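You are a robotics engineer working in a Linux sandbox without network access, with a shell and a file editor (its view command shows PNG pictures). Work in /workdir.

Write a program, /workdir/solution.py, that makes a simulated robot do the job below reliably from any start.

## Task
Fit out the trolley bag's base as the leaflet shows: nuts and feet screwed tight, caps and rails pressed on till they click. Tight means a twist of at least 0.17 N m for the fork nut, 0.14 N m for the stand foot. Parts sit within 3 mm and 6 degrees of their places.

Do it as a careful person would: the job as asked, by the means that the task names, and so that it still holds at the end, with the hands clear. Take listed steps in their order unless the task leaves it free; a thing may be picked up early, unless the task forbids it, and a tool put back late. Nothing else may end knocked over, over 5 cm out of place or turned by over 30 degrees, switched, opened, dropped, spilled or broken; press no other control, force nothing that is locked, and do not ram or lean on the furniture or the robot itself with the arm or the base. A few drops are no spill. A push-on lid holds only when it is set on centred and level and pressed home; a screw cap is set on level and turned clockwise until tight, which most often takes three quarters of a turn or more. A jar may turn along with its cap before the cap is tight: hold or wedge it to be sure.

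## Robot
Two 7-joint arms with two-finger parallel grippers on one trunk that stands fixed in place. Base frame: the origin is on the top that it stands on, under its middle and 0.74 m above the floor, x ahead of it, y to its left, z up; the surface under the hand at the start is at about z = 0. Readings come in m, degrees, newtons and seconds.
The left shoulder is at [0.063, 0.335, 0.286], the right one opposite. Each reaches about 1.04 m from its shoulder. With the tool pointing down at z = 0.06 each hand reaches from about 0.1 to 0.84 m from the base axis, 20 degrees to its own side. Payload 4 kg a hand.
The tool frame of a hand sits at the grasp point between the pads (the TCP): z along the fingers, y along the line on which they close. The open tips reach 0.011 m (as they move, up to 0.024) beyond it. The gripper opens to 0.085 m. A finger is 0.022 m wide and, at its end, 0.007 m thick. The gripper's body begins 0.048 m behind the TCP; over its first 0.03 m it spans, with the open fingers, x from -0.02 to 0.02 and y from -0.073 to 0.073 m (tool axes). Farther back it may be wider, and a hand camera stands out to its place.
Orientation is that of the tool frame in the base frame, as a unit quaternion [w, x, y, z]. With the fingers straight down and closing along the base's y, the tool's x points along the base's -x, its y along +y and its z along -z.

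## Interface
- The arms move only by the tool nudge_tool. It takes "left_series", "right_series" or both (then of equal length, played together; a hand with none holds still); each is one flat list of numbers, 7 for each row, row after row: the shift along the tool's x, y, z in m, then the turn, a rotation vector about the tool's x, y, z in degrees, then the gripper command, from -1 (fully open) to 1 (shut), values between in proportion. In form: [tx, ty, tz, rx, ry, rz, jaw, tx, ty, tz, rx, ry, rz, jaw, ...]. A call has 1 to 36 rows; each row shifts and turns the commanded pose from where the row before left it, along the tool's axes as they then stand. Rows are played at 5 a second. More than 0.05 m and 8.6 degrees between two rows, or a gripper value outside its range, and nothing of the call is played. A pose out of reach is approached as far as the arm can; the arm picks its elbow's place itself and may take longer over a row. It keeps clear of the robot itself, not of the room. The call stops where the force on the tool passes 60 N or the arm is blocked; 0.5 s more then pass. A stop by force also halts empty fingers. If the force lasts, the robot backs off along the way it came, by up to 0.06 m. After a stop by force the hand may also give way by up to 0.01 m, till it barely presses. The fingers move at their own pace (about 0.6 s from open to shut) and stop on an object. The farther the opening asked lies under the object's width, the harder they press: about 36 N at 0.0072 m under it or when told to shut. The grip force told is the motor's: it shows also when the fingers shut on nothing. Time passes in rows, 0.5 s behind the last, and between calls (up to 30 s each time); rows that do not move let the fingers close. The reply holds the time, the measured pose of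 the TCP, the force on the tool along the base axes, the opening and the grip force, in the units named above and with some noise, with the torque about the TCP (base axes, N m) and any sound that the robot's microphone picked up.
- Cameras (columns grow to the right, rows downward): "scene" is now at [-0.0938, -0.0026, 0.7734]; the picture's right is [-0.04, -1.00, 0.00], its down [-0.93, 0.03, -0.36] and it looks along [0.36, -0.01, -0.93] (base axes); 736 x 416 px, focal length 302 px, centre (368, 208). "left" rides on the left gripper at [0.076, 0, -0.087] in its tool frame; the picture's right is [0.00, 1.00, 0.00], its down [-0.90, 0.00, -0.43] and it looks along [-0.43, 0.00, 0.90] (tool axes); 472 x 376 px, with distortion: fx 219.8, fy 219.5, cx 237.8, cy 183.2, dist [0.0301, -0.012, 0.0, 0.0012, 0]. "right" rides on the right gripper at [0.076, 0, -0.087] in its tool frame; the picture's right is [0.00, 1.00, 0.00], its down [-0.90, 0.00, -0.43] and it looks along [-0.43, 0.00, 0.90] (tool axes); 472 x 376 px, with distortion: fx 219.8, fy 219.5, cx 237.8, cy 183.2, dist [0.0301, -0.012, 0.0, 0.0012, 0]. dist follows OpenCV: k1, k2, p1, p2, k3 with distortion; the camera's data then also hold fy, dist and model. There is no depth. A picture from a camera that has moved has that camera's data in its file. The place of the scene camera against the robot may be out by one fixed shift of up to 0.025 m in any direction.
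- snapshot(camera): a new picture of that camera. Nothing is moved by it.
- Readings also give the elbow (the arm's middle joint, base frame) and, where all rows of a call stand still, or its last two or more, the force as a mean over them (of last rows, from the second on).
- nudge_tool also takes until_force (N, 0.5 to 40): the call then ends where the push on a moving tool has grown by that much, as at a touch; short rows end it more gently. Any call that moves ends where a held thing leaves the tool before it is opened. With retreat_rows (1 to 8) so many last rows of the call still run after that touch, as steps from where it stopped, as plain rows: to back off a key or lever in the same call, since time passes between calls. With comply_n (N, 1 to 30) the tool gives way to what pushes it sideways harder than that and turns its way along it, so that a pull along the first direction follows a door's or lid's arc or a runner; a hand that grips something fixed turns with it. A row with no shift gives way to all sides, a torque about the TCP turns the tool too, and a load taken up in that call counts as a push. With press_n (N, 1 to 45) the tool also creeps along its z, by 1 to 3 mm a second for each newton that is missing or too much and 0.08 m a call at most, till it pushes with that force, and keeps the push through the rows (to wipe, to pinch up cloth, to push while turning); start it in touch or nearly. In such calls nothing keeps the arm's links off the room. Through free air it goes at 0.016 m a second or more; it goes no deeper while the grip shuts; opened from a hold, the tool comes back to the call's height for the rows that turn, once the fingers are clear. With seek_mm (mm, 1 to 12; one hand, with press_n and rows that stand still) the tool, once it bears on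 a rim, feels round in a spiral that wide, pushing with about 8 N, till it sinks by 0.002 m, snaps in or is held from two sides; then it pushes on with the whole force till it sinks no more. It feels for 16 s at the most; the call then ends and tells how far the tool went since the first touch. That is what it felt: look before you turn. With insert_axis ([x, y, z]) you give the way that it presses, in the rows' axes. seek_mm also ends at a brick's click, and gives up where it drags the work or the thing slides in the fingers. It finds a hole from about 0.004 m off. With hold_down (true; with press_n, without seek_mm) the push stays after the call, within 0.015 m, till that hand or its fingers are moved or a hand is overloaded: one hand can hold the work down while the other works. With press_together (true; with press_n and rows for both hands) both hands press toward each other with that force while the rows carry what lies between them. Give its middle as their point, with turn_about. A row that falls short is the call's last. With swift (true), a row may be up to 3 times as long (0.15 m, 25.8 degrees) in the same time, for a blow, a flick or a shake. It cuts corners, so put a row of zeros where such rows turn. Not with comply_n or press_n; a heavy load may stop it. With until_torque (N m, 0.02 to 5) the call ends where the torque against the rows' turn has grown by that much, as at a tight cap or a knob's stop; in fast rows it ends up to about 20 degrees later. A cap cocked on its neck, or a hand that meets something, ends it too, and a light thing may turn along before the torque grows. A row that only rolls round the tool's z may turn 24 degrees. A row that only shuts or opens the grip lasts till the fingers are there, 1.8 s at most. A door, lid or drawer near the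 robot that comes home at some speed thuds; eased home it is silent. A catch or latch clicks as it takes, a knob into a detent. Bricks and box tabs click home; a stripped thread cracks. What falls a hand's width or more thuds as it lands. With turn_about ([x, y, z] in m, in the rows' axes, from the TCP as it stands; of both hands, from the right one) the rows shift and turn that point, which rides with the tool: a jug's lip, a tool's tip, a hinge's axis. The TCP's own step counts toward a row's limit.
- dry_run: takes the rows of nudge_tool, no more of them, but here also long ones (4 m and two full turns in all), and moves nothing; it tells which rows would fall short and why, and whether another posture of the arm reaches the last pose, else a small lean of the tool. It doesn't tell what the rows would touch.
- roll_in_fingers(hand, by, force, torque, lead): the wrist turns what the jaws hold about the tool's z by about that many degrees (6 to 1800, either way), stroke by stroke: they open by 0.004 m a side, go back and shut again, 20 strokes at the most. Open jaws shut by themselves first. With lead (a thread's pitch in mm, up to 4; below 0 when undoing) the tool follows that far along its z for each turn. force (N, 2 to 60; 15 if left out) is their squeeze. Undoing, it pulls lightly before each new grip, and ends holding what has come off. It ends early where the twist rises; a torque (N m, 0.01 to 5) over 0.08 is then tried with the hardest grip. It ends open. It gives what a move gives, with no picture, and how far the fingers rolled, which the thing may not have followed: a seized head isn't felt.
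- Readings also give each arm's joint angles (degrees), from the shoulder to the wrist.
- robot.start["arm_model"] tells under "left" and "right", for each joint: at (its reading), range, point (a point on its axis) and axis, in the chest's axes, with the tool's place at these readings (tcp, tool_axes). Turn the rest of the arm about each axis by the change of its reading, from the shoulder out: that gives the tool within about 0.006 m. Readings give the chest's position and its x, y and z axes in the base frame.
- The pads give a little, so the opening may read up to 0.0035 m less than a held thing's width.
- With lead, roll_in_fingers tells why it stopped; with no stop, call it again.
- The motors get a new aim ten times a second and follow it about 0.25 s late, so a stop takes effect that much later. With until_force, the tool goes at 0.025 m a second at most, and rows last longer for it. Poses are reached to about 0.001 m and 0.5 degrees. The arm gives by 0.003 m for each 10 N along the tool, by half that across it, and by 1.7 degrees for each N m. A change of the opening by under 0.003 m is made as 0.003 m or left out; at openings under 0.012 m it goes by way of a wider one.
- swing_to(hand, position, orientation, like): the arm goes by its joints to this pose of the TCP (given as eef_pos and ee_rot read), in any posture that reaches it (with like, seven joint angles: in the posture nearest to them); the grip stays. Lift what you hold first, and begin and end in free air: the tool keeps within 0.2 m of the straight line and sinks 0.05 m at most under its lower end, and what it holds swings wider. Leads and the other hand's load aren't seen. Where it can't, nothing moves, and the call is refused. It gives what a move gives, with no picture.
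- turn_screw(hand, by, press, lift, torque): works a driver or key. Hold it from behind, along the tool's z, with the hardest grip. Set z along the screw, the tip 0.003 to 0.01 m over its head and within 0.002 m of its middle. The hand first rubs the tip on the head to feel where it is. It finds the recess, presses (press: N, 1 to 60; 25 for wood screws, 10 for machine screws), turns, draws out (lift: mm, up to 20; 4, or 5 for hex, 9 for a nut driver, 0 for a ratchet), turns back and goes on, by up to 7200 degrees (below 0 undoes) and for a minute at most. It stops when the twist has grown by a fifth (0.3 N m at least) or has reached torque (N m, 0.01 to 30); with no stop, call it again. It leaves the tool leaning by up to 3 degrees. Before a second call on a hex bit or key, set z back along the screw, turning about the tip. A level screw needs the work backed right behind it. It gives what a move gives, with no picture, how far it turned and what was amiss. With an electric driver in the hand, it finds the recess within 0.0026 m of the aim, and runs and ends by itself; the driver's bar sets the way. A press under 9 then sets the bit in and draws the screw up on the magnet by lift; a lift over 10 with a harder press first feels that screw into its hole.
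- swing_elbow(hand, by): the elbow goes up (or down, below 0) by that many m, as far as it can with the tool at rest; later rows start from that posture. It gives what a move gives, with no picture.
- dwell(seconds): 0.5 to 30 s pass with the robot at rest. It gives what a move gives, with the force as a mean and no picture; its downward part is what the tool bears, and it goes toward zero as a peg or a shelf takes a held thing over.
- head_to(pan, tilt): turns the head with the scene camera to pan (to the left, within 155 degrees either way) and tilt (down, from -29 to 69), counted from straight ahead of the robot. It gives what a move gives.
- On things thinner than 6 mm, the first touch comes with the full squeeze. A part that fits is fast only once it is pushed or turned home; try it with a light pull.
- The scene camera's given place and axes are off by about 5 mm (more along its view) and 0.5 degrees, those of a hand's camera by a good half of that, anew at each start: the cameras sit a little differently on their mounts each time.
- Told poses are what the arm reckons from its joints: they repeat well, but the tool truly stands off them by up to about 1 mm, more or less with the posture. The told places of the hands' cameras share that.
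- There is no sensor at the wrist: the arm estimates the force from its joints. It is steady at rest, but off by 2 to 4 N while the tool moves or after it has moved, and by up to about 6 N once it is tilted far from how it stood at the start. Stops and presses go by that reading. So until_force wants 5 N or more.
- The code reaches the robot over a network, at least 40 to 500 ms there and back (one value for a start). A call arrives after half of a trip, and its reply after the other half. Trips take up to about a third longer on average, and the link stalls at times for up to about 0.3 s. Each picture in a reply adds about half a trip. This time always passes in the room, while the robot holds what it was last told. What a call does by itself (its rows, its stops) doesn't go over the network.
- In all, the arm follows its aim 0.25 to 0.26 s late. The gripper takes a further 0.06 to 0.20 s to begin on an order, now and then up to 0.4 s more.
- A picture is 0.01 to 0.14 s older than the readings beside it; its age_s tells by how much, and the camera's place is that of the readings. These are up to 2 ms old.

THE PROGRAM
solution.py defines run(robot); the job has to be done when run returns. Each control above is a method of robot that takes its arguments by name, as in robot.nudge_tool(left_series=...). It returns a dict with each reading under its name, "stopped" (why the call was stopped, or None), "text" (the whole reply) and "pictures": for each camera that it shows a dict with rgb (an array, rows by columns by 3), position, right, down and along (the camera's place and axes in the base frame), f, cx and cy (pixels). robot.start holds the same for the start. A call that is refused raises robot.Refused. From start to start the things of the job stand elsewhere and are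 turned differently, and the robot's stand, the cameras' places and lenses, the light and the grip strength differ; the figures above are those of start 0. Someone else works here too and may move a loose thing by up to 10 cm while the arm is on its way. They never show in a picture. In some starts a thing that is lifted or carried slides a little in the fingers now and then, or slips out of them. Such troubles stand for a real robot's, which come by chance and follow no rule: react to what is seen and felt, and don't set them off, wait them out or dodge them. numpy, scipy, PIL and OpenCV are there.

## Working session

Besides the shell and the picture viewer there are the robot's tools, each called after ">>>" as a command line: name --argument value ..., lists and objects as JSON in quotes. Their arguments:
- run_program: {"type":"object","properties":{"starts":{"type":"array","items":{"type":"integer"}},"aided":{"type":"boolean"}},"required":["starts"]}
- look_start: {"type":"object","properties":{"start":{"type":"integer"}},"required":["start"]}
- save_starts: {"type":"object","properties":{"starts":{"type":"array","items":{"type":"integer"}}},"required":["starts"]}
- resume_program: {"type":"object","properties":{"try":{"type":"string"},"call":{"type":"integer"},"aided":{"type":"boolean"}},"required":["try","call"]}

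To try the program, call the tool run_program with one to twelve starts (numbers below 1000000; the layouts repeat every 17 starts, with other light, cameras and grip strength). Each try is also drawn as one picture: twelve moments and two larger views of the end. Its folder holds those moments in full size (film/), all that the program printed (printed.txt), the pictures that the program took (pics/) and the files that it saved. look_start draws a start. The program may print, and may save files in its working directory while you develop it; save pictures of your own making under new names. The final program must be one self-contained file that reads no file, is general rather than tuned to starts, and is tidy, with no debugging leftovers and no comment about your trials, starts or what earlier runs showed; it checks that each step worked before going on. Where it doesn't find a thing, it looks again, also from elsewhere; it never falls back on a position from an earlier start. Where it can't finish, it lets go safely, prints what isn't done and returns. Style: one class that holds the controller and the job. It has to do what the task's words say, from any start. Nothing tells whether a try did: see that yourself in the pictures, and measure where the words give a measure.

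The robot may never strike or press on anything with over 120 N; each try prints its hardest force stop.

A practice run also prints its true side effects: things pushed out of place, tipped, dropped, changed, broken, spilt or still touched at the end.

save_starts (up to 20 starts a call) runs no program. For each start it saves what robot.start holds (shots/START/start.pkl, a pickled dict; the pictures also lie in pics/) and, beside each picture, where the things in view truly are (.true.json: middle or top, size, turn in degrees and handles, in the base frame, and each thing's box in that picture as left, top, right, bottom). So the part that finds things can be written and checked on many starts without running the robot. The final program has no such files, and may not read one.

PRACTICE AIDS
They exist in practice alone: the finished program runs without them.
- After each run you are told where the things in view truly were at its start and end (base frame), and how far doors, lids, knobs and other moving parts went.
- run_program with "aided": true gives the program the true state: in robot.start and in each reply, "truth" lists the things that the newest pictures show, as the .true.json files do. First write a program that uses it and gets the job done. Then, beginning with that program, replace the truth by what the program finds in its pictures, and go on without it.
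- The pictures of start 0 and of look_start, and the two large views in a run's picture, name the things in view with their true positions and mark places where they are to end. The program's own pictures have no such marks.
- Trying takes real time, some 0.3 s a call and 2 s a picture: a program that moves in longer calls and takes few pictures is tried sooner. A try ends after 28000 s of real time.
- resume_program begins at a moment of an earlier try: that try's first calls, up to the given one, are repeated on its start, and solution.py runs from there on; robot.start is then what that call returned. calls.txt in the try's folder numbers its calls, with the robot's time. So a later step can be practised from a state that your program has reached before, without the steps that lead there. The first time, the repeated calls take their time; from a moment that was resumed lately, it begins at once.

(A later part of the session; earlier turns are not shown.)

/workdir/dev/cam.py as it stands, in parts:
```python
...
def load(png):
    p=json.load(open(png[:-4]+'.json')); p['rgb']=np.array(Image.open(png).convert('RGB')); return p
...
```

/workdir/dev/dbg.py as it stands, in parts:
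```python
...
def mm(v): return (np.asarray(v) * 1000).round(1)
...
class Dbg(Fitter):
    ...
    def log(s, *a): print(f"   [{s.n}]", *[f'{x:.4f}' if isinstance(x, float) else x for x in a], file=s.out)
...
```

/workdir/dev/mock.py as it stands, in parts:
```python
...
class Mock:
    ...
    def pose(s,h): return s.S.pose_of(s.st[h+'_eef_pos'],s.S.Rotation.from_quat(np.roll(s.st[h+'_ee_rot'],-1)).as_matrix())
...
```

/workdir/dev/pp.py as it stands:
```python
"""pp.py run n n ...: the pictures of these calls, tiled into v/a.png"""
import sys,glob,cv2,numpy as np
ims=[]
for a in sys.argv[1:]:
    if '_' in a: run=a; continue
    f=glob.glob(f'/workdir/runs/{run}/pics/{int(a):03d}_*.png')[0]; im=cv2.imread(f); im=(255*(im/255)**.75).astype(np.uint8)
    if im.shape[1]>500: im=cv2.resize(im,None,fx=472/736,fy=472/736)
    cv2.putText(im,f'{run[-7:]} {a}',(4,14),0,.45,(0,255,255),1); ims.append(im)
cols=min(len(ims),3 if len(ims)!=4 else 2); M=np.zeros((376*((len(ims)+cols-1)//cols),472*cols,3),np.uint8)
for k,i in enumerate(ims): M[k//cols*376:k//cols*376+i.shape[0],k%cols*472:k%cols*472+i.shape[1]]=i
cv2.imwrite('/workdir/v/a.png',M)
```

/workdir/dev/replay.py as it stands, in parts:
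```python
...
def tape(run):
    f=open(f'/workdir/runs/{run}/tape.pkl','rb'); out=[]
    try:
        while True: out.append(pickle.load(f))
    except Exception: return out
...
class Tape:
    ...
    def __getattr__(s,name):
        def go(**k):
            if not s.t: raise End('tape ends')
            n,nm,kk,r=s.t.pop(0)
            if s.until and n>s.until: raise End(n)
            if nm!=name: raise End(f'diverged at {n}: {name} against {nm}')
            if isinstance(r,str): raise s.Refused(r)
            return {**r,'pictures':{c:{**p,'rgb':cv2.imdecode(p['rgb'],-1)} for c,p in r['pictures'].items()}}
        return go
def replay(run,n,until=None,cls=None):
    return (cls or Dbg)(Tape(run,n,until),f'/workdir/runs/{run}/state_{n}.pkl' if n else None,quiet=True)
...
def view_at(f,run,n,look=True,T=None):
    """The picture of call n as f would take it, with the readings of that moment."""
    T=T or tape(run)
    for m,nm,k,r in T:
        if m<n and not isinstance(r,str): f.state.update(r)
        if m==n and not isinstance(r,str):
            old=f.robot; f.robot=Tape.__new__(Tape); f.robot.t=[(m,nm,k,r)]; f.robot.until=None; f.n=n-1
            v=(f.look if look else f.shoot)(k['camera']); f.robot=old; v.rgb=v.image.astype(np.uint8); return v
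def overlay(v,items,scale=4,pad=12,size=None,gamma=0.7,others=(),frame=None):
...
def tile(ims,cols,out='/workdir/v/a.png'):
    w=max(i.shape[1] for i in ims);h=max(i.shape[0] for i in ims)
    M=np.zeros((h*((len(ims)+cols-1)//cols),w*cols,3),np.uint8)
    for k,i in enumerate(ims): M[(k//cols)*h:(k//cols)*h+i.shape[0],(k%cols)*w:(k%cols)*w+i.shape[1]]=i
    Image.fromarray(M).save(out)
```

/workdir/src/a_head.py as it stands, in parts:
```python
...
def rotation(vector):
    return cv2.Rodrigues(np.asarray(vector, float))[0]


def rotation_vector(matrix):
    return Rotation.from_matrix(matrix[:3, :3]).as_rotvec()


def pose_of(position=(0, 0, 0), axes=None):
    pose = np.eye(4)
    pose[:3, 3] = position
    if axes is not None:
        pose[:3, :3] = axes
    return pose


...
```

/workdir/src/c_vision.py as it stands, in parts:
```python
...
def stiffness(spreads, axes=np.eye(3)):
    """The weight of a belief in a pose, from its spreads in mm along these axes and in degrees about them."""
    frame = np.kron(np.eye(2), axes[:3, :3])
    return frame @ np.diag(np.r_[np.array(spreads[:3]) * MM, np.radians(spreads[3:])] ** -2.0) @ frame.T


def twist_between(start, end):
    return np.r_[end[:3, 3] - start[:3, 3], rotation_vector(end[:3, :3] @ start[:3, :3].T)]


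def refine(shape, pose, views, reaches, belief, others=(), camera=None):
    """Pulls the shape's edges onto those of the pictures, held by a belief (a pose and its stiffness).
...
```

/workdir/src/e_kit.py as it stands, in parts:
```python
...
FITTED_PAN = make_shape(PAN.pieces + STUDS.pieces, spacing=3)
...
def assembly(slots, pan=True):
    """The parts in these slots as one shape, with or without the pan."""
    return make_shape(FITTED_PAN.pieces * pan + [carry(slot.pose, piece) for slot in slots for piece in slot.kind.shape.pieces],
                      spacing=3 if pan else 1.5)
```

```bash
cd /workdir; cut -c1-190 runs/015_start1/log.txt | head -190
```

```text
1 t11 swing_to  l[269.9 579.6 330. ] l0 y30 w85.3 F[-1  0  0] dq210 off8
2 t16 swing_to  r[ 269.7 -579.8  329.9] l0 y150 w85.3 F[1 1 0] dq86 off5
3 t0 snapshot {'camera': 'scene'}
4 t0 snapshot {'camera': 'scene'}
5 t22 swing_to  l[ 248.  -116.6  188.2] l0 y-32 w85.3 F[-1  1  0] dq109 off1
6 t0 snapshot {'camera': 'left'}
7 t27 swing_to  l[202.5 -32.2 171.9] l15 y-122 w85.3 F[0 0 0] dq66 off2
8 t0 snapshot {'camera': 'left'}
9 t33 swing_to  l[283.1 -60.8 194.1] l10 y147 w85.3 F[-1  0  0] dq110 off4
10 t0 snapshot {'camera': 'left'}
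11 t37 swing_to  l[307.3 281.1 241.1] l10 y-120 w85.3 F[-1  0  0] dq56 off1
12 t0 snapshot {'camera': 'left'}
13 t40 swing_to  l[123.3 199.4 241.4] l10 y180 w85.3 F[-1  0 -1] dq43 off1
14 t0 snapshot {'camera': 'left'}
15 t47 swing_to  l[270.3 579.9 330.1] l0 y30 w85.3 F[ 0  0 -1] dq112 off15
16 t52 swing_to  r[276.1 -35.2 188.3] l0 y-163 w85.3 F[2 1 1] dq98 off1
17 t0 snapshot {'camera': 'right'}
18 t56 swing_to  r[ 210.2 -104.6  171.5] l15 y-72 w85.3 F[1 1 1] dq57 off7
19 t0 snapshot {'camera': 'right'}
20 t63 swing_to  r[296.  -98.1 194. ] l10 y17 w85.3 F[0 1 1] dq119 off1
21 t0 snapshot {'camera': 'right'}
22 t67 swing_to  r[ 314.6 -399.2  241.2] l10 y-90 w85.3 F[0 2 1] dq68 off2
23 t0 snapshot {'camera': 'right'}
24 t70 swing_to  r[ 190.3 -279.8  248.5] l20 y-90 w85.3 F[3 2 0] dq31 off6
25 t0 snapshot {'camera': 'right'}
   [25] PAN [290.3 -79.8  37. ] -0.0251 cpu 14.8019
   [25]   part wheel[456  85  37]z0.01 s4598 e0.82 g1.6
   [25]   part axle pin[320 209  25]z-0.01 s884 e0.54 g1.5
   [25]   part axle cap[267 231  25]z-0.02 s1268 e0.73 g1.5
   [25]   part wheel[ 457 -246   36]z-0.00 s6602 e0.84 g1.6
   [25]   part axle pin[ 319 -368   26]z0.01 s922 e0.72 g1.5
   [25]   part axle cap[ 267 -390   24]z-0.02 s809 e0.78 g1.5
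   [25]   part wheel fork[ 472 -447   32]z1.00 s5854 e0.66 g1.5
   [25]   part stand foot[  71 -208   31]z1.00 s3953 e0.82 g1.7
   [25]   part grab handle[ 386 -430   25]z1.00 s3666 e0.71 g1.5
   [25]   part skid rail[361 195  17]z1.00 s3917 e0.78 g1.5
   [25]   part wheel fork[438 157  32]z1.00 s5715 e0.68 g1.6
   [25]   part stand foot[241  94  39]z1.00 s5094 e0.79 g1.4
   [25]   part handle cap[279 148  14]z1.00 s1180 e0.71 g1.5
   [25]   part skid rail[375 310  16]z0.98 s2168 e0.63 g1.5
   [25]   part fork nut[127 209   7]z1.00 s1016 e0.76 g1.5
   [25]   part fork nut[ 223 -418   17]z1.00 s1099 e0.66 g1.5
   [25]   part handle cap[ 106 -433    7]z1.00 s402 e0.61 g1.7
=== [25] t70 cpu15 wheel fork L try 1
   [25] plan right wheel fork[ 472 -447   32]z1.00 s5854 e0.66 g1.5 cost1.2 lean0 w38 open54 rest None
26 t84 nudge_tool  r[ 190.3 -280.   248.2] l20 y-90 w53.9 F[3 1 0]
27 t86 swing_to  r[ 450.8 -396.9  161.7] l0 y-92 w54.5 F[0 1 0] dq28 off1
28 t0 snapshot {'camera': 'right'}
   [28]   + fork nut[ 256 -334   21]z0.66 s132 e0.37 g1.6 true-est [-32.3 -82.6  -3.7] yaw-34.0 tilt0
29 t88 nudge_tool  r[ 449.1 -446.1  145.4] l0 y-92 w53.9 F[0 1 0]
30 t90 nudge_tool  r[ 448.1 -445.9  106.9] l0 y-92 w53.9 F[1 1 0]
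31 t0 snapshot {'camera': 'right'}
   [31]   - wheel fork[ 471 -445   33]z1.00 s5739 e0.84 g1.5
   [31]   - grab handle[ 385 -427   26]z1.00 s2491 e0.75 g1.5
   [31]   + wheel fork[ 471 -445   33]z1.00 s13657 e0.85 g0.8 true-est [0.2 0.4 0.5] yaw89.0 tilt0
   [31]   + grab handle[ 384 -428   24]z1.00 s5592 e0.77 g1.0 true-est [0.9 0.1 1.6] yaw-84.0 tilt0
32 t93 nudge_tool  r[ 448.7 -445.   107.2] l0 y-92 w53.9 F[2 1 0]
33 t96 nudge_tool {'until_force': 6} r[ 447.5 -444.6   52. ] l0 y-92 w53.9 F[1 1 1]
34 t97 nudge_tool  r[ 447.3 -444.5   51.8] l0 y-92 w38.0 F[1 1 1]
35 t98 nudge_tool  r[ 447.3 -444.9  168.8] l0 y-92 w38.0 F[ 1  1 -2]
   [35] take True
36 t105 swing_to  r[352.6 -21.6 167.3] l0 y90 w38.0 F[ 2  0 -1] dq117 off2
37 t0 snapshot {'camera': 'right'}
   [37]   held share 0.7718 648.7521
   [37]   held [ 0.1 -0.2 -0.5] [-0.05 -0.61  0.45] true-est [-0.  -0.3 -0.3] yaw-91.0 tilt0
   [37]   pan [290.  -79.5  36.7] [ 0.03  0.14 -0.12]
38 t107 nudge_tool  r[352.   28.2 169.3] l1 y91 w38.0 F[2 0 0]
39 t108 nudge_tool  r[353.8  28.7 105.8] l1 y91 w38.0 F[2 0 0]
40 t0 snapshot {'camera': 'right'}
   [40]   held share 0.7718 658.7353
   [40]   held [ 0.3  0.1 -0.2] [ 0.01 -0.63  0.48] true-est [-0.8  0.3  0.2] yaw-90.0 tilt1
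   [40]   pan [290.2 -79.7  36.8] [ 0.17  0.05 -0.17]
   [40] aim [0.35 0.03 0.08] None
41 t109 nudge_tool  r[353.2  28.6 103.3] l1 y90 w38.0 F[1 1 0]
42 t110 nudge_tool  r[354.3  27.8 104.3] l1 y90 w38.0 F[1 1 0]
43 t113 nudge_tool {'until_force': 6} r[352.9  28.5  79.8] l1 y91 w38.0 F[0 1 1] STOP stopped in row 9 (right hand): touch; the commanded pose now lies on the row's line, as far along as the
   [43] short 0.0002
44 t114 nudge_tool  r[352.9  28.5  79.7] l1 y91 w54.5 F[0 1 0]
45 t115 nudge_tool  r[353.6  28.1 135.2] l1 y91 w53.9 F[ 2  2 -1]
46 t0 snapshot {'camera': 'right'}
   [46]   pan [290.3 -79.8  36.9] [-0.03  0.02 -0.16]
   [46] confirm 0.0006 True
   [46] DONE wheel fork L true-est [-1.6 -0.1  0.5] yaw-90.0 tilt0
=== [46] t115 cpu19 wheel fork R try 1
   [46] plan right wheel fork[438 157  32]z1.00 s5715 e0.68 g1.6 cost1.0 lean1 w38 open54 rest None
47 t116 nudge_tool  r[352.9  27.4 145.7] l1 y91 w54.5 F[ 1  2 -1]
48 t117 nudge_tool  r[353.1  27.6 145.7] l1 y91 w54.5 F[ 1  2 -1]
49 t119 swing_to  r[462.1 105.7 160.9] l1 y91 w54.5 F[1 1 1] dq31 off0
50 t0 snapshot {'camera': 'right'}
51 t121 nudge_tool  r[460.8 156.8 146.3] l0 y91 w54.5 F[0 0 0]
52 t123 nudge_tool  r[461.4 156.  105.9] l1 y91 w54.5 F[1 1 0]
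53 t0 snapshot {'camera': 'right'}
   [53]   - wheel[455  85  37]z0.02 s1045 e0.85 g1.6
   [53]   - skid rail[361 195  16]z1.00 s2136 e0.65 g1.5
   [53]   - wheel fork[437 155  33]z1.00 s5367 e0.77 g1.6
   [53]   + wheel[455  85  37]z-0.00 s6454 e0.84 g0.9 true-est [-0. -0.  0.] yaw-7.0 tilt90
   [53]   + skid rail[360 191  16]z0.02 s5933 e0.77 g0.9 true-est [0.6 2.6 2.2] yaw175.0 tilt0
   [53]   + wheel fork[437 155  33]z1.00 s13191 e0.78 g0.8 true-est [-0.1 -0.2  0.2] yaw-90.0 tilt0
54 t126 nudge_tool  r[459.8 155.5 107.7] l1 y90 w54.5 F[1 1 1]
55 t129 nudge_tool {'until_force': 6} r[459.8 154.1  52.8] l1 y90 w54.5 F[1 2 2]
56 t130 nudge_tool  r[460.5 155.4  52. ] l0 y90 w54.5 F[1 1 1]
57 t131 nudge_tool  r[460.  154.3  53.2] l1 y90 w54.5 F[1 0 1]
58 t133 nudge_tool  r[459.9 154.4  53. ] l1 y90 w38.0 F[1 1 0]
59 t134 nudge_tool  r[459.5 153.9 168.8] l0 y90 w38.0 F[ 1  0 -2]
   [59] take True
60 t138 swing_to  r[ 352.1 -138.   168.4] l0 y90 w38.0 F[2 3 0] dq61 off1
61 t0 snapshot {'camera': 'right'}
   [61]   held share 0.7693 640.4475
   [61]   held [-0.5 -0.3  0. ] [0.13 0.17 0.29] true-est [-0.6  0.  -0.1] yaw-91.0 tilt0
   [61]   pan [290.6 -79.7  37.2] [ 0.22  0.04 -0.18]
62 t139 nudge_tool  r[ 352.4 -187.8  169.5] l0 y90 w38.0 F[1 2 0]
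63 t140 nudge_tool  r[ 351.4 -187.3  106.9] l0 y90 w38.0 F[1 1 1]
64 t0 snapshot {'camera': 'right'}
   [64]   held share 0.7678 641.3446
   [64]   held [-0.1 -0.3 -0.3] [0.08 0.11 0.22] true-est [-0.5 -0.3  0. ] yaw-90.0 tilt0
   [64]   pan [290.8 -79.7  37.3] [ 0.21 -0.04 -0.11]
   [64] aim [ 0.35 -0.19  0.08] None
65 t141 nudge_tool  r[ 352.6 -187.2  104.7] l0 y90 w38.0 F[2 1 1]
66 t142 nudge_tool  r[ 351.9 -188.4  104.7] l0 y90 w38.0 F[3 2 0]
67 t145 nudge_tool {'until_force': 6} r[ 352.3 -187.2   81.2] l1 y90 w38.0 F[0 1 2] STOP stopped in row 9 (right hand): touch; the commanded pose now lies on the row's line, as far along as 
   [67] short 0.0008
68 t146 nudge_tool  r[ 352.3 -187.2   81.1] l1 y90 w54.5 F[1 1 1]
69 t147 nudge_tool  r[ 352.6 -187.7  136.6] l1 y90 w54.5 F[ 2  1 -1]
70 t0 snapshot {'camera': 'right'}
   [70]   pan [290.6 -79.5  37.3] [ 0.12 -0.04 -0.14]
   [70] confirm 0.0001 True
   [70] DONE wheel fork R true-est [-0.3  0.6  0.5] yaw-90.0 tilt0
=== [70] t147 cpu23 fork nut L try 1
   [70] plan right fork nut[127 209   7]z1.00 s1016 e0.76 g1.5 cost1.5 lean0 w25 open41 rest None
71 t150 nudge_tool  r[ 352.3 -187.4  145.5] l1 y90 w54.5 F[ 1  1 -1]
72 t151 nudge_tool  r[ 352.3 -187.4  145.3] l1 y90 w50.5 F[ 1  1 -1]
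73 t154 swing_to  r[162.5 173.9 145.7] l0 y136 w50.5 F[ 3  1 -1] dq51 off4
74 t0 snapshot {'camera': 'right'}
75 t155 nudge_tool  r[127.1 207.3 146.6] l0 y136 w50.5 F[2 1 1]
76 t156 nudge_tool  r[126.2 208.5  81.9] l1 y136 w50.5 F[1 0 0]
77 t0 snapshot {'camera': 'right'}
   [77]   - fork nut[127 208   8]z1.00 s709 e0.80 g1.5
   [77]   + fork nut[127 207   9]z1.00 s1708 e0.79 g0.8 true-est [ 0.3 -0.2 -1. ] yaw142.0 tilt0
78 t159 nudge_tool  r[126.8 207.7  85. ] l0 y131 w41.2 F[1 1 0]
79 t162 nudge_tool {'until_force': 6} r[126.7 207.7  28.3] l0 y130 w41.2 F[2 1 1]
80 t162 nudge_tool  r[126.4 206.8  29.4] l0 y130 w41.2 F[ 2  2 -1]
81 t163 nudge_tool  r[126.8 206.8  28.7] l0 y130 w41.2 F[2 2 0]
82 t164 nudge_tool  r[127.1 208.2  29.5] l0 y130 w24.4 F[0 1 0]
83 t166 nudge_tool  r[127.1 206.9 152.3] l0 y130 w24.4 F[ 1  2 -1]
   [83] take True
84 t168 swing_to  r[296.8  78.  152.5] l0 y90 w24.4 F[ 2  2 -1] dq24 off3
85 t0 snapshot {'camera': 'right'}
   [85]   held share 0.8158 93.1617
   [85]   held [ 1.2 -0.2  0.5] [-0.   -0.13 -0.  ] true-est [ 0.2  0.1 -0.2] yaw102.0 tilt0
   [85]   pan [289.8 -79.8  36.2] [ 0.04  0.1  -0.03]
86 t169 nudge_tool  r[297.3  28.4 153.9] l0 y90 w24.4 F[ 1  2 -1]
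87 t170 nudge_tool  r[296.2  28.7  90.6] l0 y90 w24.4 F[2 2 0]
88 t0 snapshot {'camera': 'right'}
   [88]   held share 0.8522 93.3639
   [88]   held [ 1.1 -0.2  0.5] [-0.   -0.23 -0.  ] true-est [-0.1  0.5 -1.3] yaw102.0 tilt0
   [88]   pan [290.  -79.7  36.4] [ 0.1   0.06 -0.1 ]
   [88] aim [0.3  0.03 0.07] None
89 t172 nudge_tool  r[297.5  28.4  89.2] l0 y90 w24.4 F[2 2 0]
90 t172 nudge_tool  r[297.7  28.2  89. ] l0 y90 w24.4 F[1 2 1]
91 t174 nudge_tool {'until_force': 6} r[297.1  28.7  78.1] l0 y90 w24.4 F[1 1 2] STOP stopped in row 7 (right hand): touch; the commanded pose now lies on the row's line, as far along as the
   [91] short 0.0083
92 t239 roll_in_fingers {'by': 1080, 'force': 15, 'torque': 0.25, 'lead': 1.0} r[296.2  28.3  75.2] l1 y139 w37.1 F[1 1 1] // fingers rolled: 1030.0
93 t310 roll_in_fingers {'by': 1080, 'force': 15, 'torque': 0.25, 'lead': 1.0} r[295.3  28.2  72.9] l1 y109 w35.1 F[1 0 0] // fingers rolled: 930.0
94 t346 roll_in_fingers {'by': 1080, 'force': 15, 'torque': 0.25, 'lead': 1.0} r[295.4  28.2  72.6] l1 y-76 w35.1 F[0 2 1] STOP the twist at the wrist rose to the torque asked for // fingers
95 t347 nudge_tool  r[295.4  28.2  72.5] l1 y-76 w41.2 F[0 2 1]
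96 t348 nudge_tool  r[294.7  27.5 128.7] l1 y-76 w41.2 F[ 2  2 -1]
97 t0 snapshot {'camera': 'right'}
   [97]   pan [289.2 -79.9  36.7] [ 0.05  0.05 -0.02]
   [97] confirm 0.0024 True
   [97] DONE fork nut L true-est [ 0.7 -0.1  1. ] yaw81.0 tilt0
=== [97] t348 cpu26 fork nut R try 1
   [97] plan left fork nut[ 256 -334   21]z0.66 s129 e0.36 g1.6 cost8.1 lean49 w25 open41 rest None
98 t350 nudge_tool  l[270.2 579.9 329.9] l0 y30 w50.5 F[0 0 0]
99 t351 nudge_tool  r[294.4  27.8 148.3] l1 y-76 w41.2 F[0 0 0]
100 t356 swing_to  r[ 269.6 -580.3  330.4] l0 y150 w41.2 F[ 1  0 -1] dq100 off10
101 t364 swing_to  l[ 230.1 -227.7  146.5] l49 y-139 w50.5 F[ 1  1 -1] dq123 off1
102 t0 snapshot {'camera': 'left'}
   [102]   - fork nut[ 256 -334   21]z0.66 s129 e0.36 g1.6
   [102] take False
=== [102] t364 cpu27 fork nut R try 2
   [102] plan left fork nut[ 225 -415   17]z1.00 s445 e0.74 g1.5 cost4.8 lean15 w25 open41 rest [-0. -0. -1.]
103 t366 nudge_tool  l[ 230.2 -227.8  146.7] l49 y-139 w50.5 F[ 1  1 -1]
104 t372 swing_to  l[ 275.7 -383.5  147.7] l15 y178 w50.5 F[-2  0  0] dq98 off2
105 t0 snapshot {'camera': 'left'}
106 t373 nudge_tool  l[ 226.4 -395.   148.6] l15 y178 w50.5 F[0 0 0]
107 t374 nudge_tool  l[ 224.9 -396.1   88.5] l15 y178 w50.5 F[-1  1  0]
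108 t0 snapshot {'camera': 'left'}
   [108]   - axle pin[ 322 -366   25]z0.01 s324 e0.80 g1.5
   [108]   - axle cap[ 267 -390   24]z-0.01 s231 e0.57 g1.5
   [108]   - fork nut[ 224 -416   17]z1.00 s820 e0.79 g1.5
```

```bash
cd /workdir && cat > lg.sh <<'EOF'
#!/bin/sh
# lg.sh run [from [to]]: the log in short; with a range of calls, in full
if [ -z "$2" ]; then grep -E '===|plan|take F|short|trouble|DONE|HEARD|REFUSED|pushed|Error|END|STOP [^s]|STOP stopped[^:]*: [^t]' runs/$1/log.txt | sed -E 's/ s[0-9]+ e/ e/; s/^ +//' | cut -c1-${W:-150}
else awk -v a=$2 -v b=${3:-99999} '{n=$0; gsub(/^[ =]*\[?/,"",n); n=n+0; if(n>=a&&n<=b)print}' runs/$1/log.txt | grep -v ' snapshot ' | sed -E 's/nudge_tool//; s/^ +//; s/; the commanded pose.*//; s/stopped in row/row/; s/ \((left|right) hand\)//' | cut -c1-${W:-170}; fi
EOF
chmod +x lg.sh; ./lg.sh 015_start1 | tail -n +20; echo; ./lg.sh 015_start7; echo; ./lg.sh 015_start0
```

```text
[121] plan left fork nut[ 310 -295   17]z1.00 e1.00 ginf cost0.7 lean0 w25 open41 rest None
[142] short 0.0110
145 t594 roll_in_fingers {'by': 1080, 'force': 15, 'torque': 0.25, 'lead': 1.0} l[ 295.5 -187.6   79. ] l2 y71 w35.1 F[0 0 0] STOP the twist at the wr
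[148] NOT DONE fork nut R true-est [-0.7 -0.5  1. ] yaw-42.0 tilt0
=== [148] t597 cpu32 fork nut R try 4
[160] short 0.0021
161 t624 roll_in_fingers {'by': 1080, 'force': 15, 'torque': 0.25, 'lead': 1.0} l[ 297.  -187.    72.4] l0 y115 w37.1 F[-1  0  0] STOP the twist at th
[164] NOT DONE fork nut R true-est [-0.5 -0.4  1. ] yaw-42.0 tilt0
=== [164] t626 cpu33 fork nut R try 5
[178] short 0.0030
179 t651 roll_in_fingers {'by': 1080, 'force': 15, 'torque': 0.25, 'lead': 1.0} l[ 296.4 -187.5   72.9] l0 y115 w36.0 F[-2  0  0] STOP the twist at th
[182] NOT DONE fork nut R true-est [-0.6 -0.6  1. ] yaw-43.0 tilt0
=== [182] t654 cpu33 fork nut R try 6
[196] short 0.0034
197 t679 roll_in_fingers {'by': 1080, 'force': 15, 'torque': 0.25, 'lead': 1.0} l[ 296.6 -187.7   73.5] l1 y112 w36.0 F[-1  0  0] STOP the twist at th
[200] NOT DONE fork nut R true-est [-0.4 -0.6  1. ] yaw-46.0 tilt0
=== [200] t682 cpu34 fork nut R try 7
[214] short 0.0033
215 t708 roll_in_fingers {'by': 1080, 'force': 15, 'torque': 0.25, 'lead': 1.0} l[ 295.9 -187.7   73.7] l1 y110 w36.0 F[-1  0 -1] STOP the twist at th
[218] NOT DONE fork nut R true-est [-0.5 -0.6  1. ] yaw-48.0 tilt0
if os.path.exists('/workdir/stop') or s.state['time_s'] > LIMIT or sum(max(0, x.tries - 1) for x in s.slots) > EXTRA: raise RuntimeError('enough')
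RuntimeError: enough
[218] END cpu 34.5994

=== [25] t73 cpu11 wheel fork L try 1
[25] plan right wheel fork[ 316 -439   22]z1.00 e0.81 g1.6 cost3.2 lean0 w38 open54 rest None
[45] short 0.0006
[48] DONE wheel fork L true-est [0.1 1.6 0.5] yaw-90.0 tilt0
=== [48] t120 cpu13 wheel fork R try 1
[48] plan left wheel fork[438 256  32]z1.00 e0.80 g1.5 cost1.5 lean0 w38 open54 rest None
[70] short -0.0007
[73] DONE wheel fork R true-est [ 1.3 -0.3  0.5] yaw-90.0 tilt0
=== [73] t166 cpu16 fork nut L try 1
[73] plan left fork nut[223 357  17]z1.00 e0.81 g1.6 cost5.6 lean15 w25 open41 rest [-0. -0. -1.]
=== [92] t197 cpu21 fork nut L try 2
[92] plan left fork nut[309 235  17]z1.00 e1.00 ginf cost1.5 lean0 w25 open41 rest None
[113] short 0.0076
116 t398 roll_in_fingers {'by': 1080, 'force': 15, 'torque': 0.25, 'lead': 1.0} l[296.9 127.6  73. ] l1 y57 w35.7 F[ 0  1 -2] STOP the twist at the wr
[119] NOT DONE fork nut L true-est [0.  0.3 1. ] yaw-147.0 tilt0
=== [119] t401 cpu23 fork nut L try 3
[133] short 0.0019
134 t434 roll_in_fingers {'by': 1080, 'force': 15, 'torque': 0.25, 'lead': 1.0} l[295.9 128.4  71.4] l1 y99 w37.5 F[ 0 -2 -1] STOP the twist at the wr
[137] DONE fork nut L true-est [ 0.7 -0.5  1. ] yaw-149.0 tilt0
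=== [137] t437 cpu24 fork nut R try 1
[137] plan left fork nut[ 181 -431    9]z-1.00 e0.59 g1.2 cost12.2 lean30 w25 open41 rest [1. 0. 0.]
[141] take False
=== [141] t446 cpu26 fork nut R try 2
[141] plan left fork nut[ 183 -432   10]z0.96 e0.94 g1.2 cost4.7 lean14 w25 open41 rest [-0. -0. -1.]
[147] take False
=== [147] t456 cpu27 fork nut R try 3
[147] plan right fork nut[ 183 -431    9]z0.95 e0.74 g0.8 cost5.1 lean19 w25 open41 rest None
[155] take False
=== [155] t474 cpu30 fork nut R try 4
[155] plan right fork nut[ 185 -432    8]z1.00 e0.80 g0.8 cost5.2 lean15 w25 open41 rest [-0. -0. -1.]
=== [174] t506 cpu33 fork nut R try 5
[174] plan right fork nut[ 310 -195   17]z1.00 e1.00 ginf cost0.8 lean0 w25 open41 rest None
[195] short 0.0074
198 t706 roll_in_fingers {'by': 1080, 'force': 15, 'torque': 0.25, 'lead': 1.0} r[296.3 -88.5  72.8] l1 y121 w36.1 F[ 1 -2  0] STOP the twist at the w
[201] DONE fork nut R true-est [-0.1  0.4  1. ] yaw58.0 tilt0
=== [201] t708 cpu36 wheel L try 1
[201] plan right wheel[455 185  35]z-0.02 e0.80 g0.9 cost2.8 lean1 w21 open37 rest None
[221] short -0.0003
[224] NOT DONE wheel L true-est [ 0.2  1.5 -1. ] yaw0.0 tilt90
if os.path.exists('/workdir/stop') or s.state['time_s'] > LIMIT or sum(max(0, x.tries - 1) for x in s.slots) > EXTRA: raise RuntimeError('enough')
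RuntimeError: enough
[224] END cpu 37.5076

=== [25] t72 cpu12 wheel fork L try 1
[25] plan right wheel fork[ 341 -497   24]z1.00 e0.72 g1.5 cost1.4 lean1 w38 open54 rest None
[45] short 0.0236
[50] short 0.0236
[55] short 0.0218
[60] short 0.0192
[61] trouble the wheel fork doesn't go into its place
=== [69] t134 cpu14 wheel fork L try 2
[69] plan right wheel fork[346 -78  61]z1.00 e1.00 ginf cost0.2 lean0 w38 open54 rest None
[89] short 0.0089
[94] short 0.0078
[99] short 0.0086
[104] short 0.0085
[105] trouble the wheel fork doesn't go into its place
=== [115] t191 cpu20 wheel fork L try 3
[115] plan right wheel fork[303 136  32]z1.00 e1.00 ginf cost0.4 lean0 w38 open54 rest None
[134] short 0.0106
[139] short 0.0106
[144] short 0.0104
[149] short 0.0101
[150] trouble the wheel fork doesn't go into its place
=== [158] t246 cpu27 wheel fork L try 4
[158] plan right wheel fork[344 -79  61]z1.00 e1.00 ginf cost0.3 lean0 w38 open54 rest None
[178] short 0.0095
[183] short 0.0093
[188] short 0.0064
[193] short 0.0084
[194] trouble the wheel fork doesn't go into its place
=== [204] t307 cpu37 wheel fork L try 5
[204] plan right wheel fork[303 136  32]z1.00 e1.00 ginf cost0.4 lean0 w38 open54 rest None
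[224] short 0.0116
[229] short 0.0112
[234] short 0.0091
[239] short 0.0117
[240] trouble the wheel fork doesn't go into its place
=== [250] t364 cpu43 wheel fork L try 6
[250] plan right wheel fork[303 137  32]z1.00 e1.00 ginf cost0.4 lean0 w38 open54 rest None
[270] short 0.0106
[275] short 0.0089
[279] short 0.0095
[284] short 0.0099
[285] trouble the wheel fork doesn't go into its place
=== [293] t417 cpu48 wheel fork L try 7
[293] plan right wheel fork[344 -78  61]z1.00 e1.00 ginf cost0.3 lean0 w38 open54 rest None
[313] short 0.0088
[318] short 0.0066
[323] short 0.0060
[328] short 0.0073
[329] trouble the wheel fork doesn't go into its place
if os.path.exists('/workdir/stop') or s.state['time_s'] > LIMIT or sum(max(0, x.tries - 1) for x in s.slots) > EXTRA: raise RuntimeError('enough')
RuntimeError: enough
[339] END cpu 56.6158
```

```bash
cd /workdir && ./lg.sh 015_start0 26 69; python3 dev/pp.py 015_start0 $(ls runs/015_start0/pics/*.png | sed 's/.*\///; s/_.*//' | awk '$1>25 && $1<70' | head -6)
```

```text
26 t83   r[ 188.6 -280.4  248.4] l20 y-90 w53.9 F[2 0 3]
27 t85 swing_to  r[ 361.  -444.3  152.2] l0 y-86 w53.9 F[-1  0  1] dq35 off3
29 t87   r[ 363.1 -494.7  146. ] l0 y-86 w53.9 F[1 0 2]
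30 t88   r[ 364.4 -494.    97.6] l1 y-86 w53.9 F[-1 -2  1]
[31]   - wheel fork[ 340 -495   24]z1.00 s4079 e0.69 g1.5
[31]   + wheel fork[ 340 -495   24]z1.00 s9453 e0.70 g0.9 true-est [0.5 0.2 0.1] yaw-87.0 tilt0
32 t90   r[ 363.3 -494.    99.1] l1 y-86 w54.2 F[ 0 -2  1]
33 t93  {'until_force': 6} r[ 362.8 -493.4   43.6] l1 y-87 w53.9 F[ 1 -1  2]
34 t94   r[ 364.3 -493.6   43.6] l0 y-87 w53.9 F[ 1 -1  2]
35 t95   r[ 363.  -493.5   42.6] l0 y-87 w53.9 F[ 1 -2  2]
36 t96   r[ 363.6 -494.1   43.1] l0 y-87 w38.1 F[ 1 -1  2]
37 t98   r[ 363.  -493.7  167.9] l0 y-87 w38.1 F[ 0  1 -1]
[37] take True
38 t103 swing_to  r[351.  -22.4 167. ] l0 y-90 w38.1 F[1 1 0] dq79 off2
[39]   held share 0.6809 579.3705
[39]   held [ 0.4 -0.1  0.6] [-0.48 -0.38  0.06] true-est [1.  0.1 0.3] yaw-90.0 tilt0
[39]   pan [282.4 -80.6  37.3] [ 0.05 -0.14  0.06]
40 t105   r[343.3  27.5 168.4] l1 y-90 w38.1 F[0 0 1]
41 t106   r[343.3  25.8 107.1] l1 y-90 w38.1 F[-1 -2  1]
[42]   held share 0.6719 580.4232
[42]   held [0.2 0.1 0.1] [-0.52 -0.33  0.04] true-est [ 0.8 -0.1 -0.1] yaw-90.0 tilt1
[42]   pan [281.9 -79.6  36.5] [-0.62 -0.25 -0.15]
[42] aim [0.34 0.03 0.08] None
43 t107   r[342.7  28.9 102.2] l0 y-90 w38.1 F[0 0 1]
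44 t108   r[343.8  29.  102.7] l1 y-90 w38.1 F[0 0 1]
45 t109  {'until_force': 6} r[344.   29.1 101.7] l1 y-90 w38.1 F[0 0 0] STOP row 3: touch
[45] short 0.0236
46 t110   r[342.8  27.6 102.8] l1 y-90 w38.1 F[ 0  0 -1]
[47]   held share 0.6817 580.1643
[47]   held [-0.5 -0.5 -0.2] [-0.48 -2.5   0.03] true-est [ 1.  -0.5 -0.1] yaw-90.0 tilt2
[47]   pan [281.9 -79.5  36.5] [-0.69 -0.3  -0.05]
[47] aim [0.34 0.03 0.08] None
48 t111   r[341.7  28.4 102.2] l3 y-90 w38.1 F[0 1 0]
49 t112   r[341.6  27.9 102.2] l3 y-90 w38.1 F[ 0  2 -1]
50 t114  {'until_force': 6} r[342.1  28.  102.1] l3 y-90 w38.1 F[ 1  2 -1] STOP row 3: touch
[50] short 0.0236
51 t114   r[342.1  27.6 101.8] l3 y-90 w38.1 F[ 1  2 -1]
[52]   held share 0.7114 577.9090
[52]   held [-1.4 -0.3 -1.8] [-0.29 -5.09  0.04] true-est [ 0.9 -0.   0.3] yaw-90.0 tilt2
[52]   pan [282.6 -80.2  37.1] [-0.22 -0.13  0.02]
[52] aim [0.34 0.03 0.08] None
53 t116   r[343.1  28.6 104.1] l5 y-90 w38.1 F[1 1 0]
54 t116   r[342.7  27.2 102.5] l5 y-90 w38.1 F[ 1  1 -1]
55 t118  {'until_force': 6} r[343.3  27.6 101. ] l5 y-90 w38.1 F[ 1  1 -1] STOP row 3: touch
[55] short 0.0218
56 t119   r[342.6  26.8 103.5] l5 y-90 w38.1 F[ 2  1 -2]
[57]   held share 0.5137 574.8760
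[57]   held [-1.8 -0.4 -0.8] [-0.22 -4.38  0.15] true-est [ 1.2 -0.3  1.5] yaw-90.0 tilt1
[57]   pan [283.  -80.2  37.1] [-0.19 -0.12 -0.02]
[57] aim [0.34 0.03 0.08] None
58 t120   r[342.3  27.  103.8] l5 y-90 w38.1 F[ 2  0 -1]
59 t121   r[340.7  28.2 103.9] l5 y-90 w38.1 F[ 1  0 -1]
60 t122  {'until_force': 6} r[341.6  28.3  99.2] l5 y-90 w38.1 F[2 0 0] STOP row 4: touch
[60] short 0.0192
61 t123   r[341.4  27.1 104.5] l5 y-90 w38.1 F[1 0 0]
[61] trouble the wheel fork doesn't go into its place
62 t124   r[341.   27.1 173.2] l5 y-90 w38.1 F[ 0  1 -1]
63 t126 swing_to  r[367.9 -80.8 166.8] l0 y-90 w38.1 F[0 0 1] dq17 off0
[64]   held share 0.4132 576.4262
[64]   held [-0.8 -0.7 -0.2] [-0.13 -0.66 -0.65] true-est [ 2.1 -0.   2.8] yaw-90.0 tilt8
65 t128   r[367.  -79.7 104.7] l0 y-90 w38.1 F[-1  0  0]
66 t130  {'until_force': 6} r[367.8 -80.   82.1] l0 y-90 w38.1 F[1 1 2] STOP row 6: touch
67 t131  {'until_force': 6} r[369.1 -79.   82.2] l0 y-90 w38.1 F[1 1 1] STOP row 1: touch
68 t132   r[367.7 -79.9  82.1] l0 y-90 w54.2 F[1 2 0]
69 t134   r[367.3 -80.  136.7] l0 y-90 w54.2 F[-1  0  1]
=== [69] t134 cpu14 wheel fork L try 2
[69] plan right wheel fork[346 -78  61]z1.00 s0 e1.00 ginf cost0.2 lean0 w38 open54 rest None
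```

View /workdir/v/a.png

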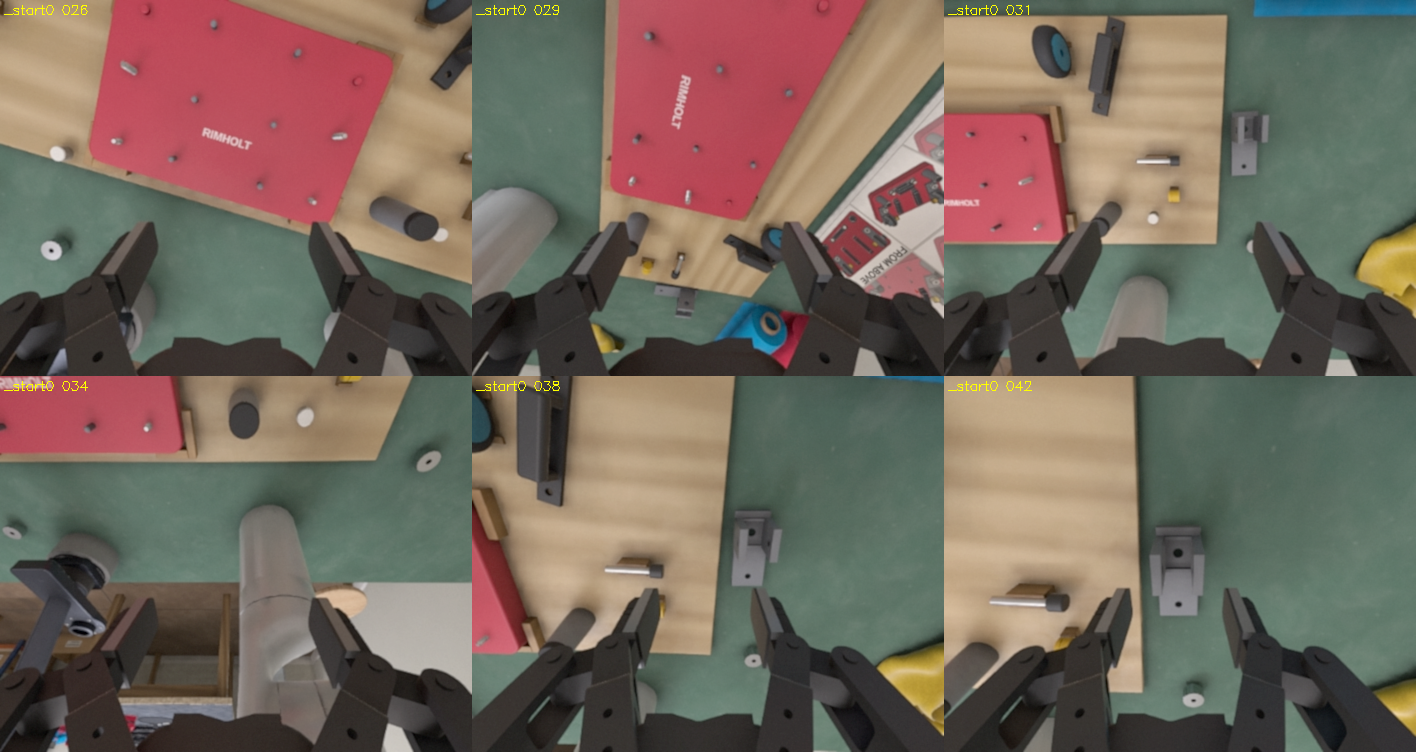

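```bash
cd /workdir && cat > dev/pp.py <<'EOF'
"""pp.py run n n ...: the pictures of these calls (or the next ones), tiled into v/a.png"""
import sys,glob,cv2,numpy as np,pickle
def tape(run):
    f=open(f'/workdir/runs/{run}/tape.pkl','rb'); out=[]
    try:
        while True: out.append(pickle.load(f))
    except Exception: return out
ims=[]
for a in sys.argv[1:]:
    if '_' in a: run=a; T=[e for e in tape(run) if e[1]=='snapshot']; continue
    e=next(e for e in T if e[0]>=int(a)); im=cv2.imdecode(list(e[3]['pictures'].values())[0]['rgb'],-1)[...,::-1]; im=(255*(im/255)**.75).astype(np.uint8)
    if im.shape[1]>500: im=cv2.resize(im,None,fx=472/736,fy=472/736)
    cv2.putText(im,f'{run[-7:]} {e[0]}',(4,14),0,.45,(0,255,255),1); ims.append(im)
cols=min(len(ims),3 if len(ims)!=4 else 2); M=np.zeros((376*((len(ims)+cols-1)//cols),472*cols,3),np.uint8)
for k,i in enumerate(ims): M[k//cols*376:k//cols*376+i.shape[0],k%cols*472:k%cols*472+i.shape[1]]=i
cv2.imwrite('/workdir/v/a.png',M)
EOF
grep PAN runs/015_start*/log.txt
cat > dev/r1.py <<'EOF'
exec(open('/workdir/dev/replay.py').read())
run='015_start0'
f=replay(run,25); print(f.pan[:3,3], [ (mm(m[:3,3]),np.degrees(rotation_vector(m))) for m in f.mounts.values()])
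v=view_at(f,run,39); v2=view_at(f,run,42)
fit=refine(assembly(()),f.pan,[v],(10,5,3,2),(f.pan,stiffness((3,3,1,.2,.2,1)))); print(fit.share,mm(fit.pose[:3,3]))
tile([overlay(v,[(FITTED_PAN,f.pan),(FITTED_PAN,fit.pose)],size=700),overlay(v2,[(FITTED_PAN,f.pan),(FITTED_PAN,fit.pose)],size=700)],2)
EOF
export OMP_NUM_THREADS=1 OPENBLAS_NUM_THREADS=1; python3 dev/r1.py
```

```text
runs/015_start0/log.txt:   [25] PAN [289.4 -80.5  37. ] -0.0874 cpu 11.6336
runs/015_start1/log.txt:   [25] PAN [290.3 -79.8  37. ] -0.0251 cpu 14.8019
runs/015_start7/log.txt:   [25] PAN [289.7  19.9  37. ] -0.0136 cpu 10.8275
[ 0.29 -0.08  0.04] [(array([-1.3,  2.3,  6.6]), array([-0.22,  0.14, -0.31])), (array([ 3.3, -1.1, -1.7]), array([ 0.01, -0.21,  0.16])), (array([17. , -8.1,  4. ]), array([-0.78,  0.04,  0.72]))]
39 t0 snapshot {'camera': 'right'}
42 t0 snapshot {'camera': 'right'}
0.5882278036593835 [282.4 -80.6  37.3]
```

View /workdir/v/a.png

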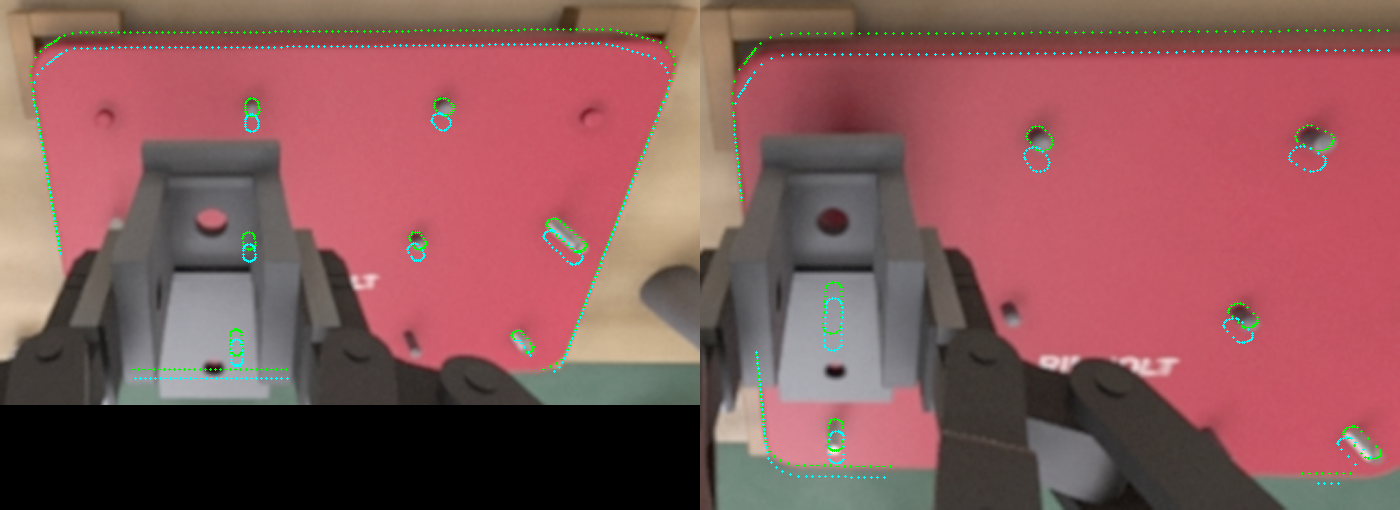

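```bash
cd /workdir && cat > dev/r2.py <<'EOF'
exec(open('/workdir/dev/replay.py').read())
def P(r,h): return pose_of(r[h+'_eef_pos'],Rotation.from_quat(np.roll(r[h+'_ee_rot'],-1)).as_matrix())
E1=[];E2=[];K=[];SW=[]
for run in ('015_start0','015_start1','015_start7'):
    cmd={};meas={};depth={}
    for n,nm,k,r in tape(run):
        if isinstance(r,str) or nm=='snapshot': continue
        h=k.get('hand') or ('left' if 'left_series' in k else 'right')
        if nm=='swing_to': cmd[h]=pose_of(k['position'],Rotation.from_quat(np.roll(k['orientation'],-1)).as_matrix()); depth[h]=0; SW.append(mm(P(r,h)[:3,3]-cmd[h][:3,3]))
        elif nm=='nudge_tool' and not r['stopped'] and 'press_n' not in k and cmd.get(h) is not None:
            D=np.eye(4)
            for row in np.reshape(k[h+'_series'],(-1,7)): D=D@pose_of(row[:3],rotation(np.radians(row[3:6])))
            cmd[h]=cmd[h]@D; depth[h]+=1
            e1=P(r,h)[:3,3]-(meas[h]@D)[:3,3]; e2=P(r,h)[:3,3]-cmd[h][:3,3]
            E1.append(mm(e1));E2.append(mm(e2));K.append((depth[h],np.linalg.norm(D[:3,3])*1000,'until_force' in k))
            if run=='015_start1' and n<70: print(n,mm(D[:3,:3]@np.zeros(3)+meas[h][:3,:3]@D[:3,3]),mm(e1),mm(e2),np.degrees(twist_between(cmd[h],P(r,h))[3:]))
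        else: cmd[h]=None
        meas[h]=P(r,h)
E1,E2,K=map(np.array,(E1,E2,K)); print('swing',np.std(SW,0),np.mean(SW,0))
for d in range(1,8):
    m=K[:,0]==d; print(d,m.sum(),np.sqrt((E1[m]**2).mean(0)),np.sqrt((E2[m]**2).mean(0)))
for lo,hi in((0,.01),(.01,3),(3,30),(30,300)):
    m=(K[:,1]>=lo)&(K[:,1]<hi); print(lo,hi,m.sum(),np.sqrt((E1[m]**2).mean(0)),np.sqrt((E2[m]**2).mean(0)))
EOF
python3 dev/r2.py; grep -h -B1 "NOT DONE\|] DONE" runs/015_start[17]/log.txt | grep confirm
```

```text
26 [0. 0. 0.] [ 0.  -0.2 -0.3] [ 0.  -0.1 -0. ] [ 0.09  0.04 -0.13]
29 [ -1.8 -49.2 -16.1] [ 0.1  0.  -0.2] [ 0.3 -0.4 -0.5] [-0.11  0.08  0.15]
30 [ -0.1  -0.  -38.8] [-0.9  0.2  0.3] [-0.7 -0.3 -0.2] [ 0.   -0.11  0.16]
32 [-0.6  1.3  0. ] [ 1.2 -0.4  0.3] [ 0.5 -0.6  0.1] [-0.07 -0.13 -0.09]
33 [ -1.    0.3 -55.3] [-0.2  0.1  0.1] [ 0.4 -0.6  0.2] [-0.15 -0.15 -0.35]
34 [0. 0. 0.] [-0.2  0.1 -0.2] [ 0.2 -0.5 -0. ] [-0.15 -0.15 -0.23]
35 [ -0.   -0.  116.4] [ 0.  -0.4  0.6] [-0.1 -0.6  0.6] [-0.15 -0.15 -0.23]
38 [ 0.5 50.4  1.1] [-1.1 -0.6  0.9] [-0.7 -0.4  0. ] [ 0.01  0.05 -0.08]
39 [  1.1   0.6 -63.4] [ 0.7 -0.1 -0.1] [-0.1 -0.4 -0. ] [0.37 0.09 0.17]
41 [-0.3 -0.6 -2.2] [-0.3  0.5 -0.3] [-0.4  0.1 -0.3] [-0.16 -0.13 -0.02]
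42 [ 0.3 -0.5  0.3] [ 0.8 -0.3  0.7] [ 0.5 -0.2  0.4] [-0.01  0.   -0.21]
51 [ -0.9  50.6 -15.3] [-0.4  0.5  0.7] [-0.3  0.2  0.3] [-0.22  0.15 -0.1 ]
52 [  0.4  -0.5 -39.6] [ 0.2 -0.3 -0.8] [-0.2 -0.3 -0.5] [-0.16  0.17  0.08]
54 [-1.8 -1.2  1.5] [0.2 0.7 0.3] [ 0.   0.4 -0.2] [ 0.02  0.13 -0.04]
55 [  0.2  -0.5 -55.3] [-0.2 -0.9  0.4] [-0.3 -0.5  0.2] [ 0.21  0.09 -0.15]
56 [ 0.2  0.9 -0.4] [ 0.5  0.4 -0.4] [ 0.2 -0.  -0.3] [-0.18  0.17 -0.27]
57 [-0.5 -0.4  0.4] [ 0.  -0.7  0.8] [ 0.3 -0.7  0.5] [ 0.01  0.13 -0.38]
58 [0. 0. 0.] [-0.1  0.1 -0.2] [ 0.2 -0.6  0.3] [0.01 0.13 0.08]
59 [ -0.   -0.  116.4] [-0.4 -0.5 -0.6] [ 0.  -1.1 -0.3] [-0.11  0.24  0.08]
62 [ -0.5 -49.7   0.6] [ 0.8 -0.1  0.5] [ 0.4 -0.1  0.1] [-0.01  0.12 -0.41]
63 [ -0.8   0.1 -61.9] [-0.2  0.4 -0.7] [-0.   0.3 -0.6] [-0.25  0.24 -0.06]
65 [ 1.  -0.3 -2.5] [0.2 0.4 0.3] [ 0.2  0.7 -0.3] [-0.19  0.16 -0.17]
66 [-0.2 -0.4 -0.3] [-0.5 -0.8  0.3] [-0.3 -0.1  0. ] [-0.14  0.09 -0.29]
swing [0.28 0.34 0.33] [-0.1  -0.02 -0.06]
1 60 [0.51 0.42 0.62] [0.33 0.32 0.49]
2 45 [0.51 0.42 0.72] [0.32 0.31 0.52]
3 45 [0.43 0.44 0.8 ] [0.34 0.36 0.84]
4 44 [0.41 0.5  0.69] [0.38 0.51 1.19]
5 28 [0.35 0.44 0.97] [0.37 0.43 0.57]
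6 28 [0.25 0.43 0.57] [0.4  0.46 0.46]
7 24 [0.36 0.44 0.63] [0.43 0.49 0.63]
0 0.01 40 [0.3  0.35 0.47] [0.38 0.45 0.74]
0.01 3 87 [0.4  0.46 0.7 ] [0.4  0.45 0.91]
3 30 26 [0.56 0.36 0.91] [0.37 0.31 0.66]
30 300 138 [0.47 0.48 0.71] [0.34 0.4  0.57]
   [46] confirm 0.0006 True
   [70] confirm 0.0001 True
   [97] confirm 0.0024 True
   [148] confirm 0.0037 True
   [164] confirm 0.0035 True
   [182] confirm 0.0036 True
   [200] confirm 0.0037 True
   [218] confirm 0.0033 True
   [48] confirm 0.0003 True
   [73] confirm 0.0002 True
   [119] confirm 0.0026 True
   [137] confirm 0.0023 True
   [201] confirm 0.0015 True
   [224] confirm 0.0052 True
```

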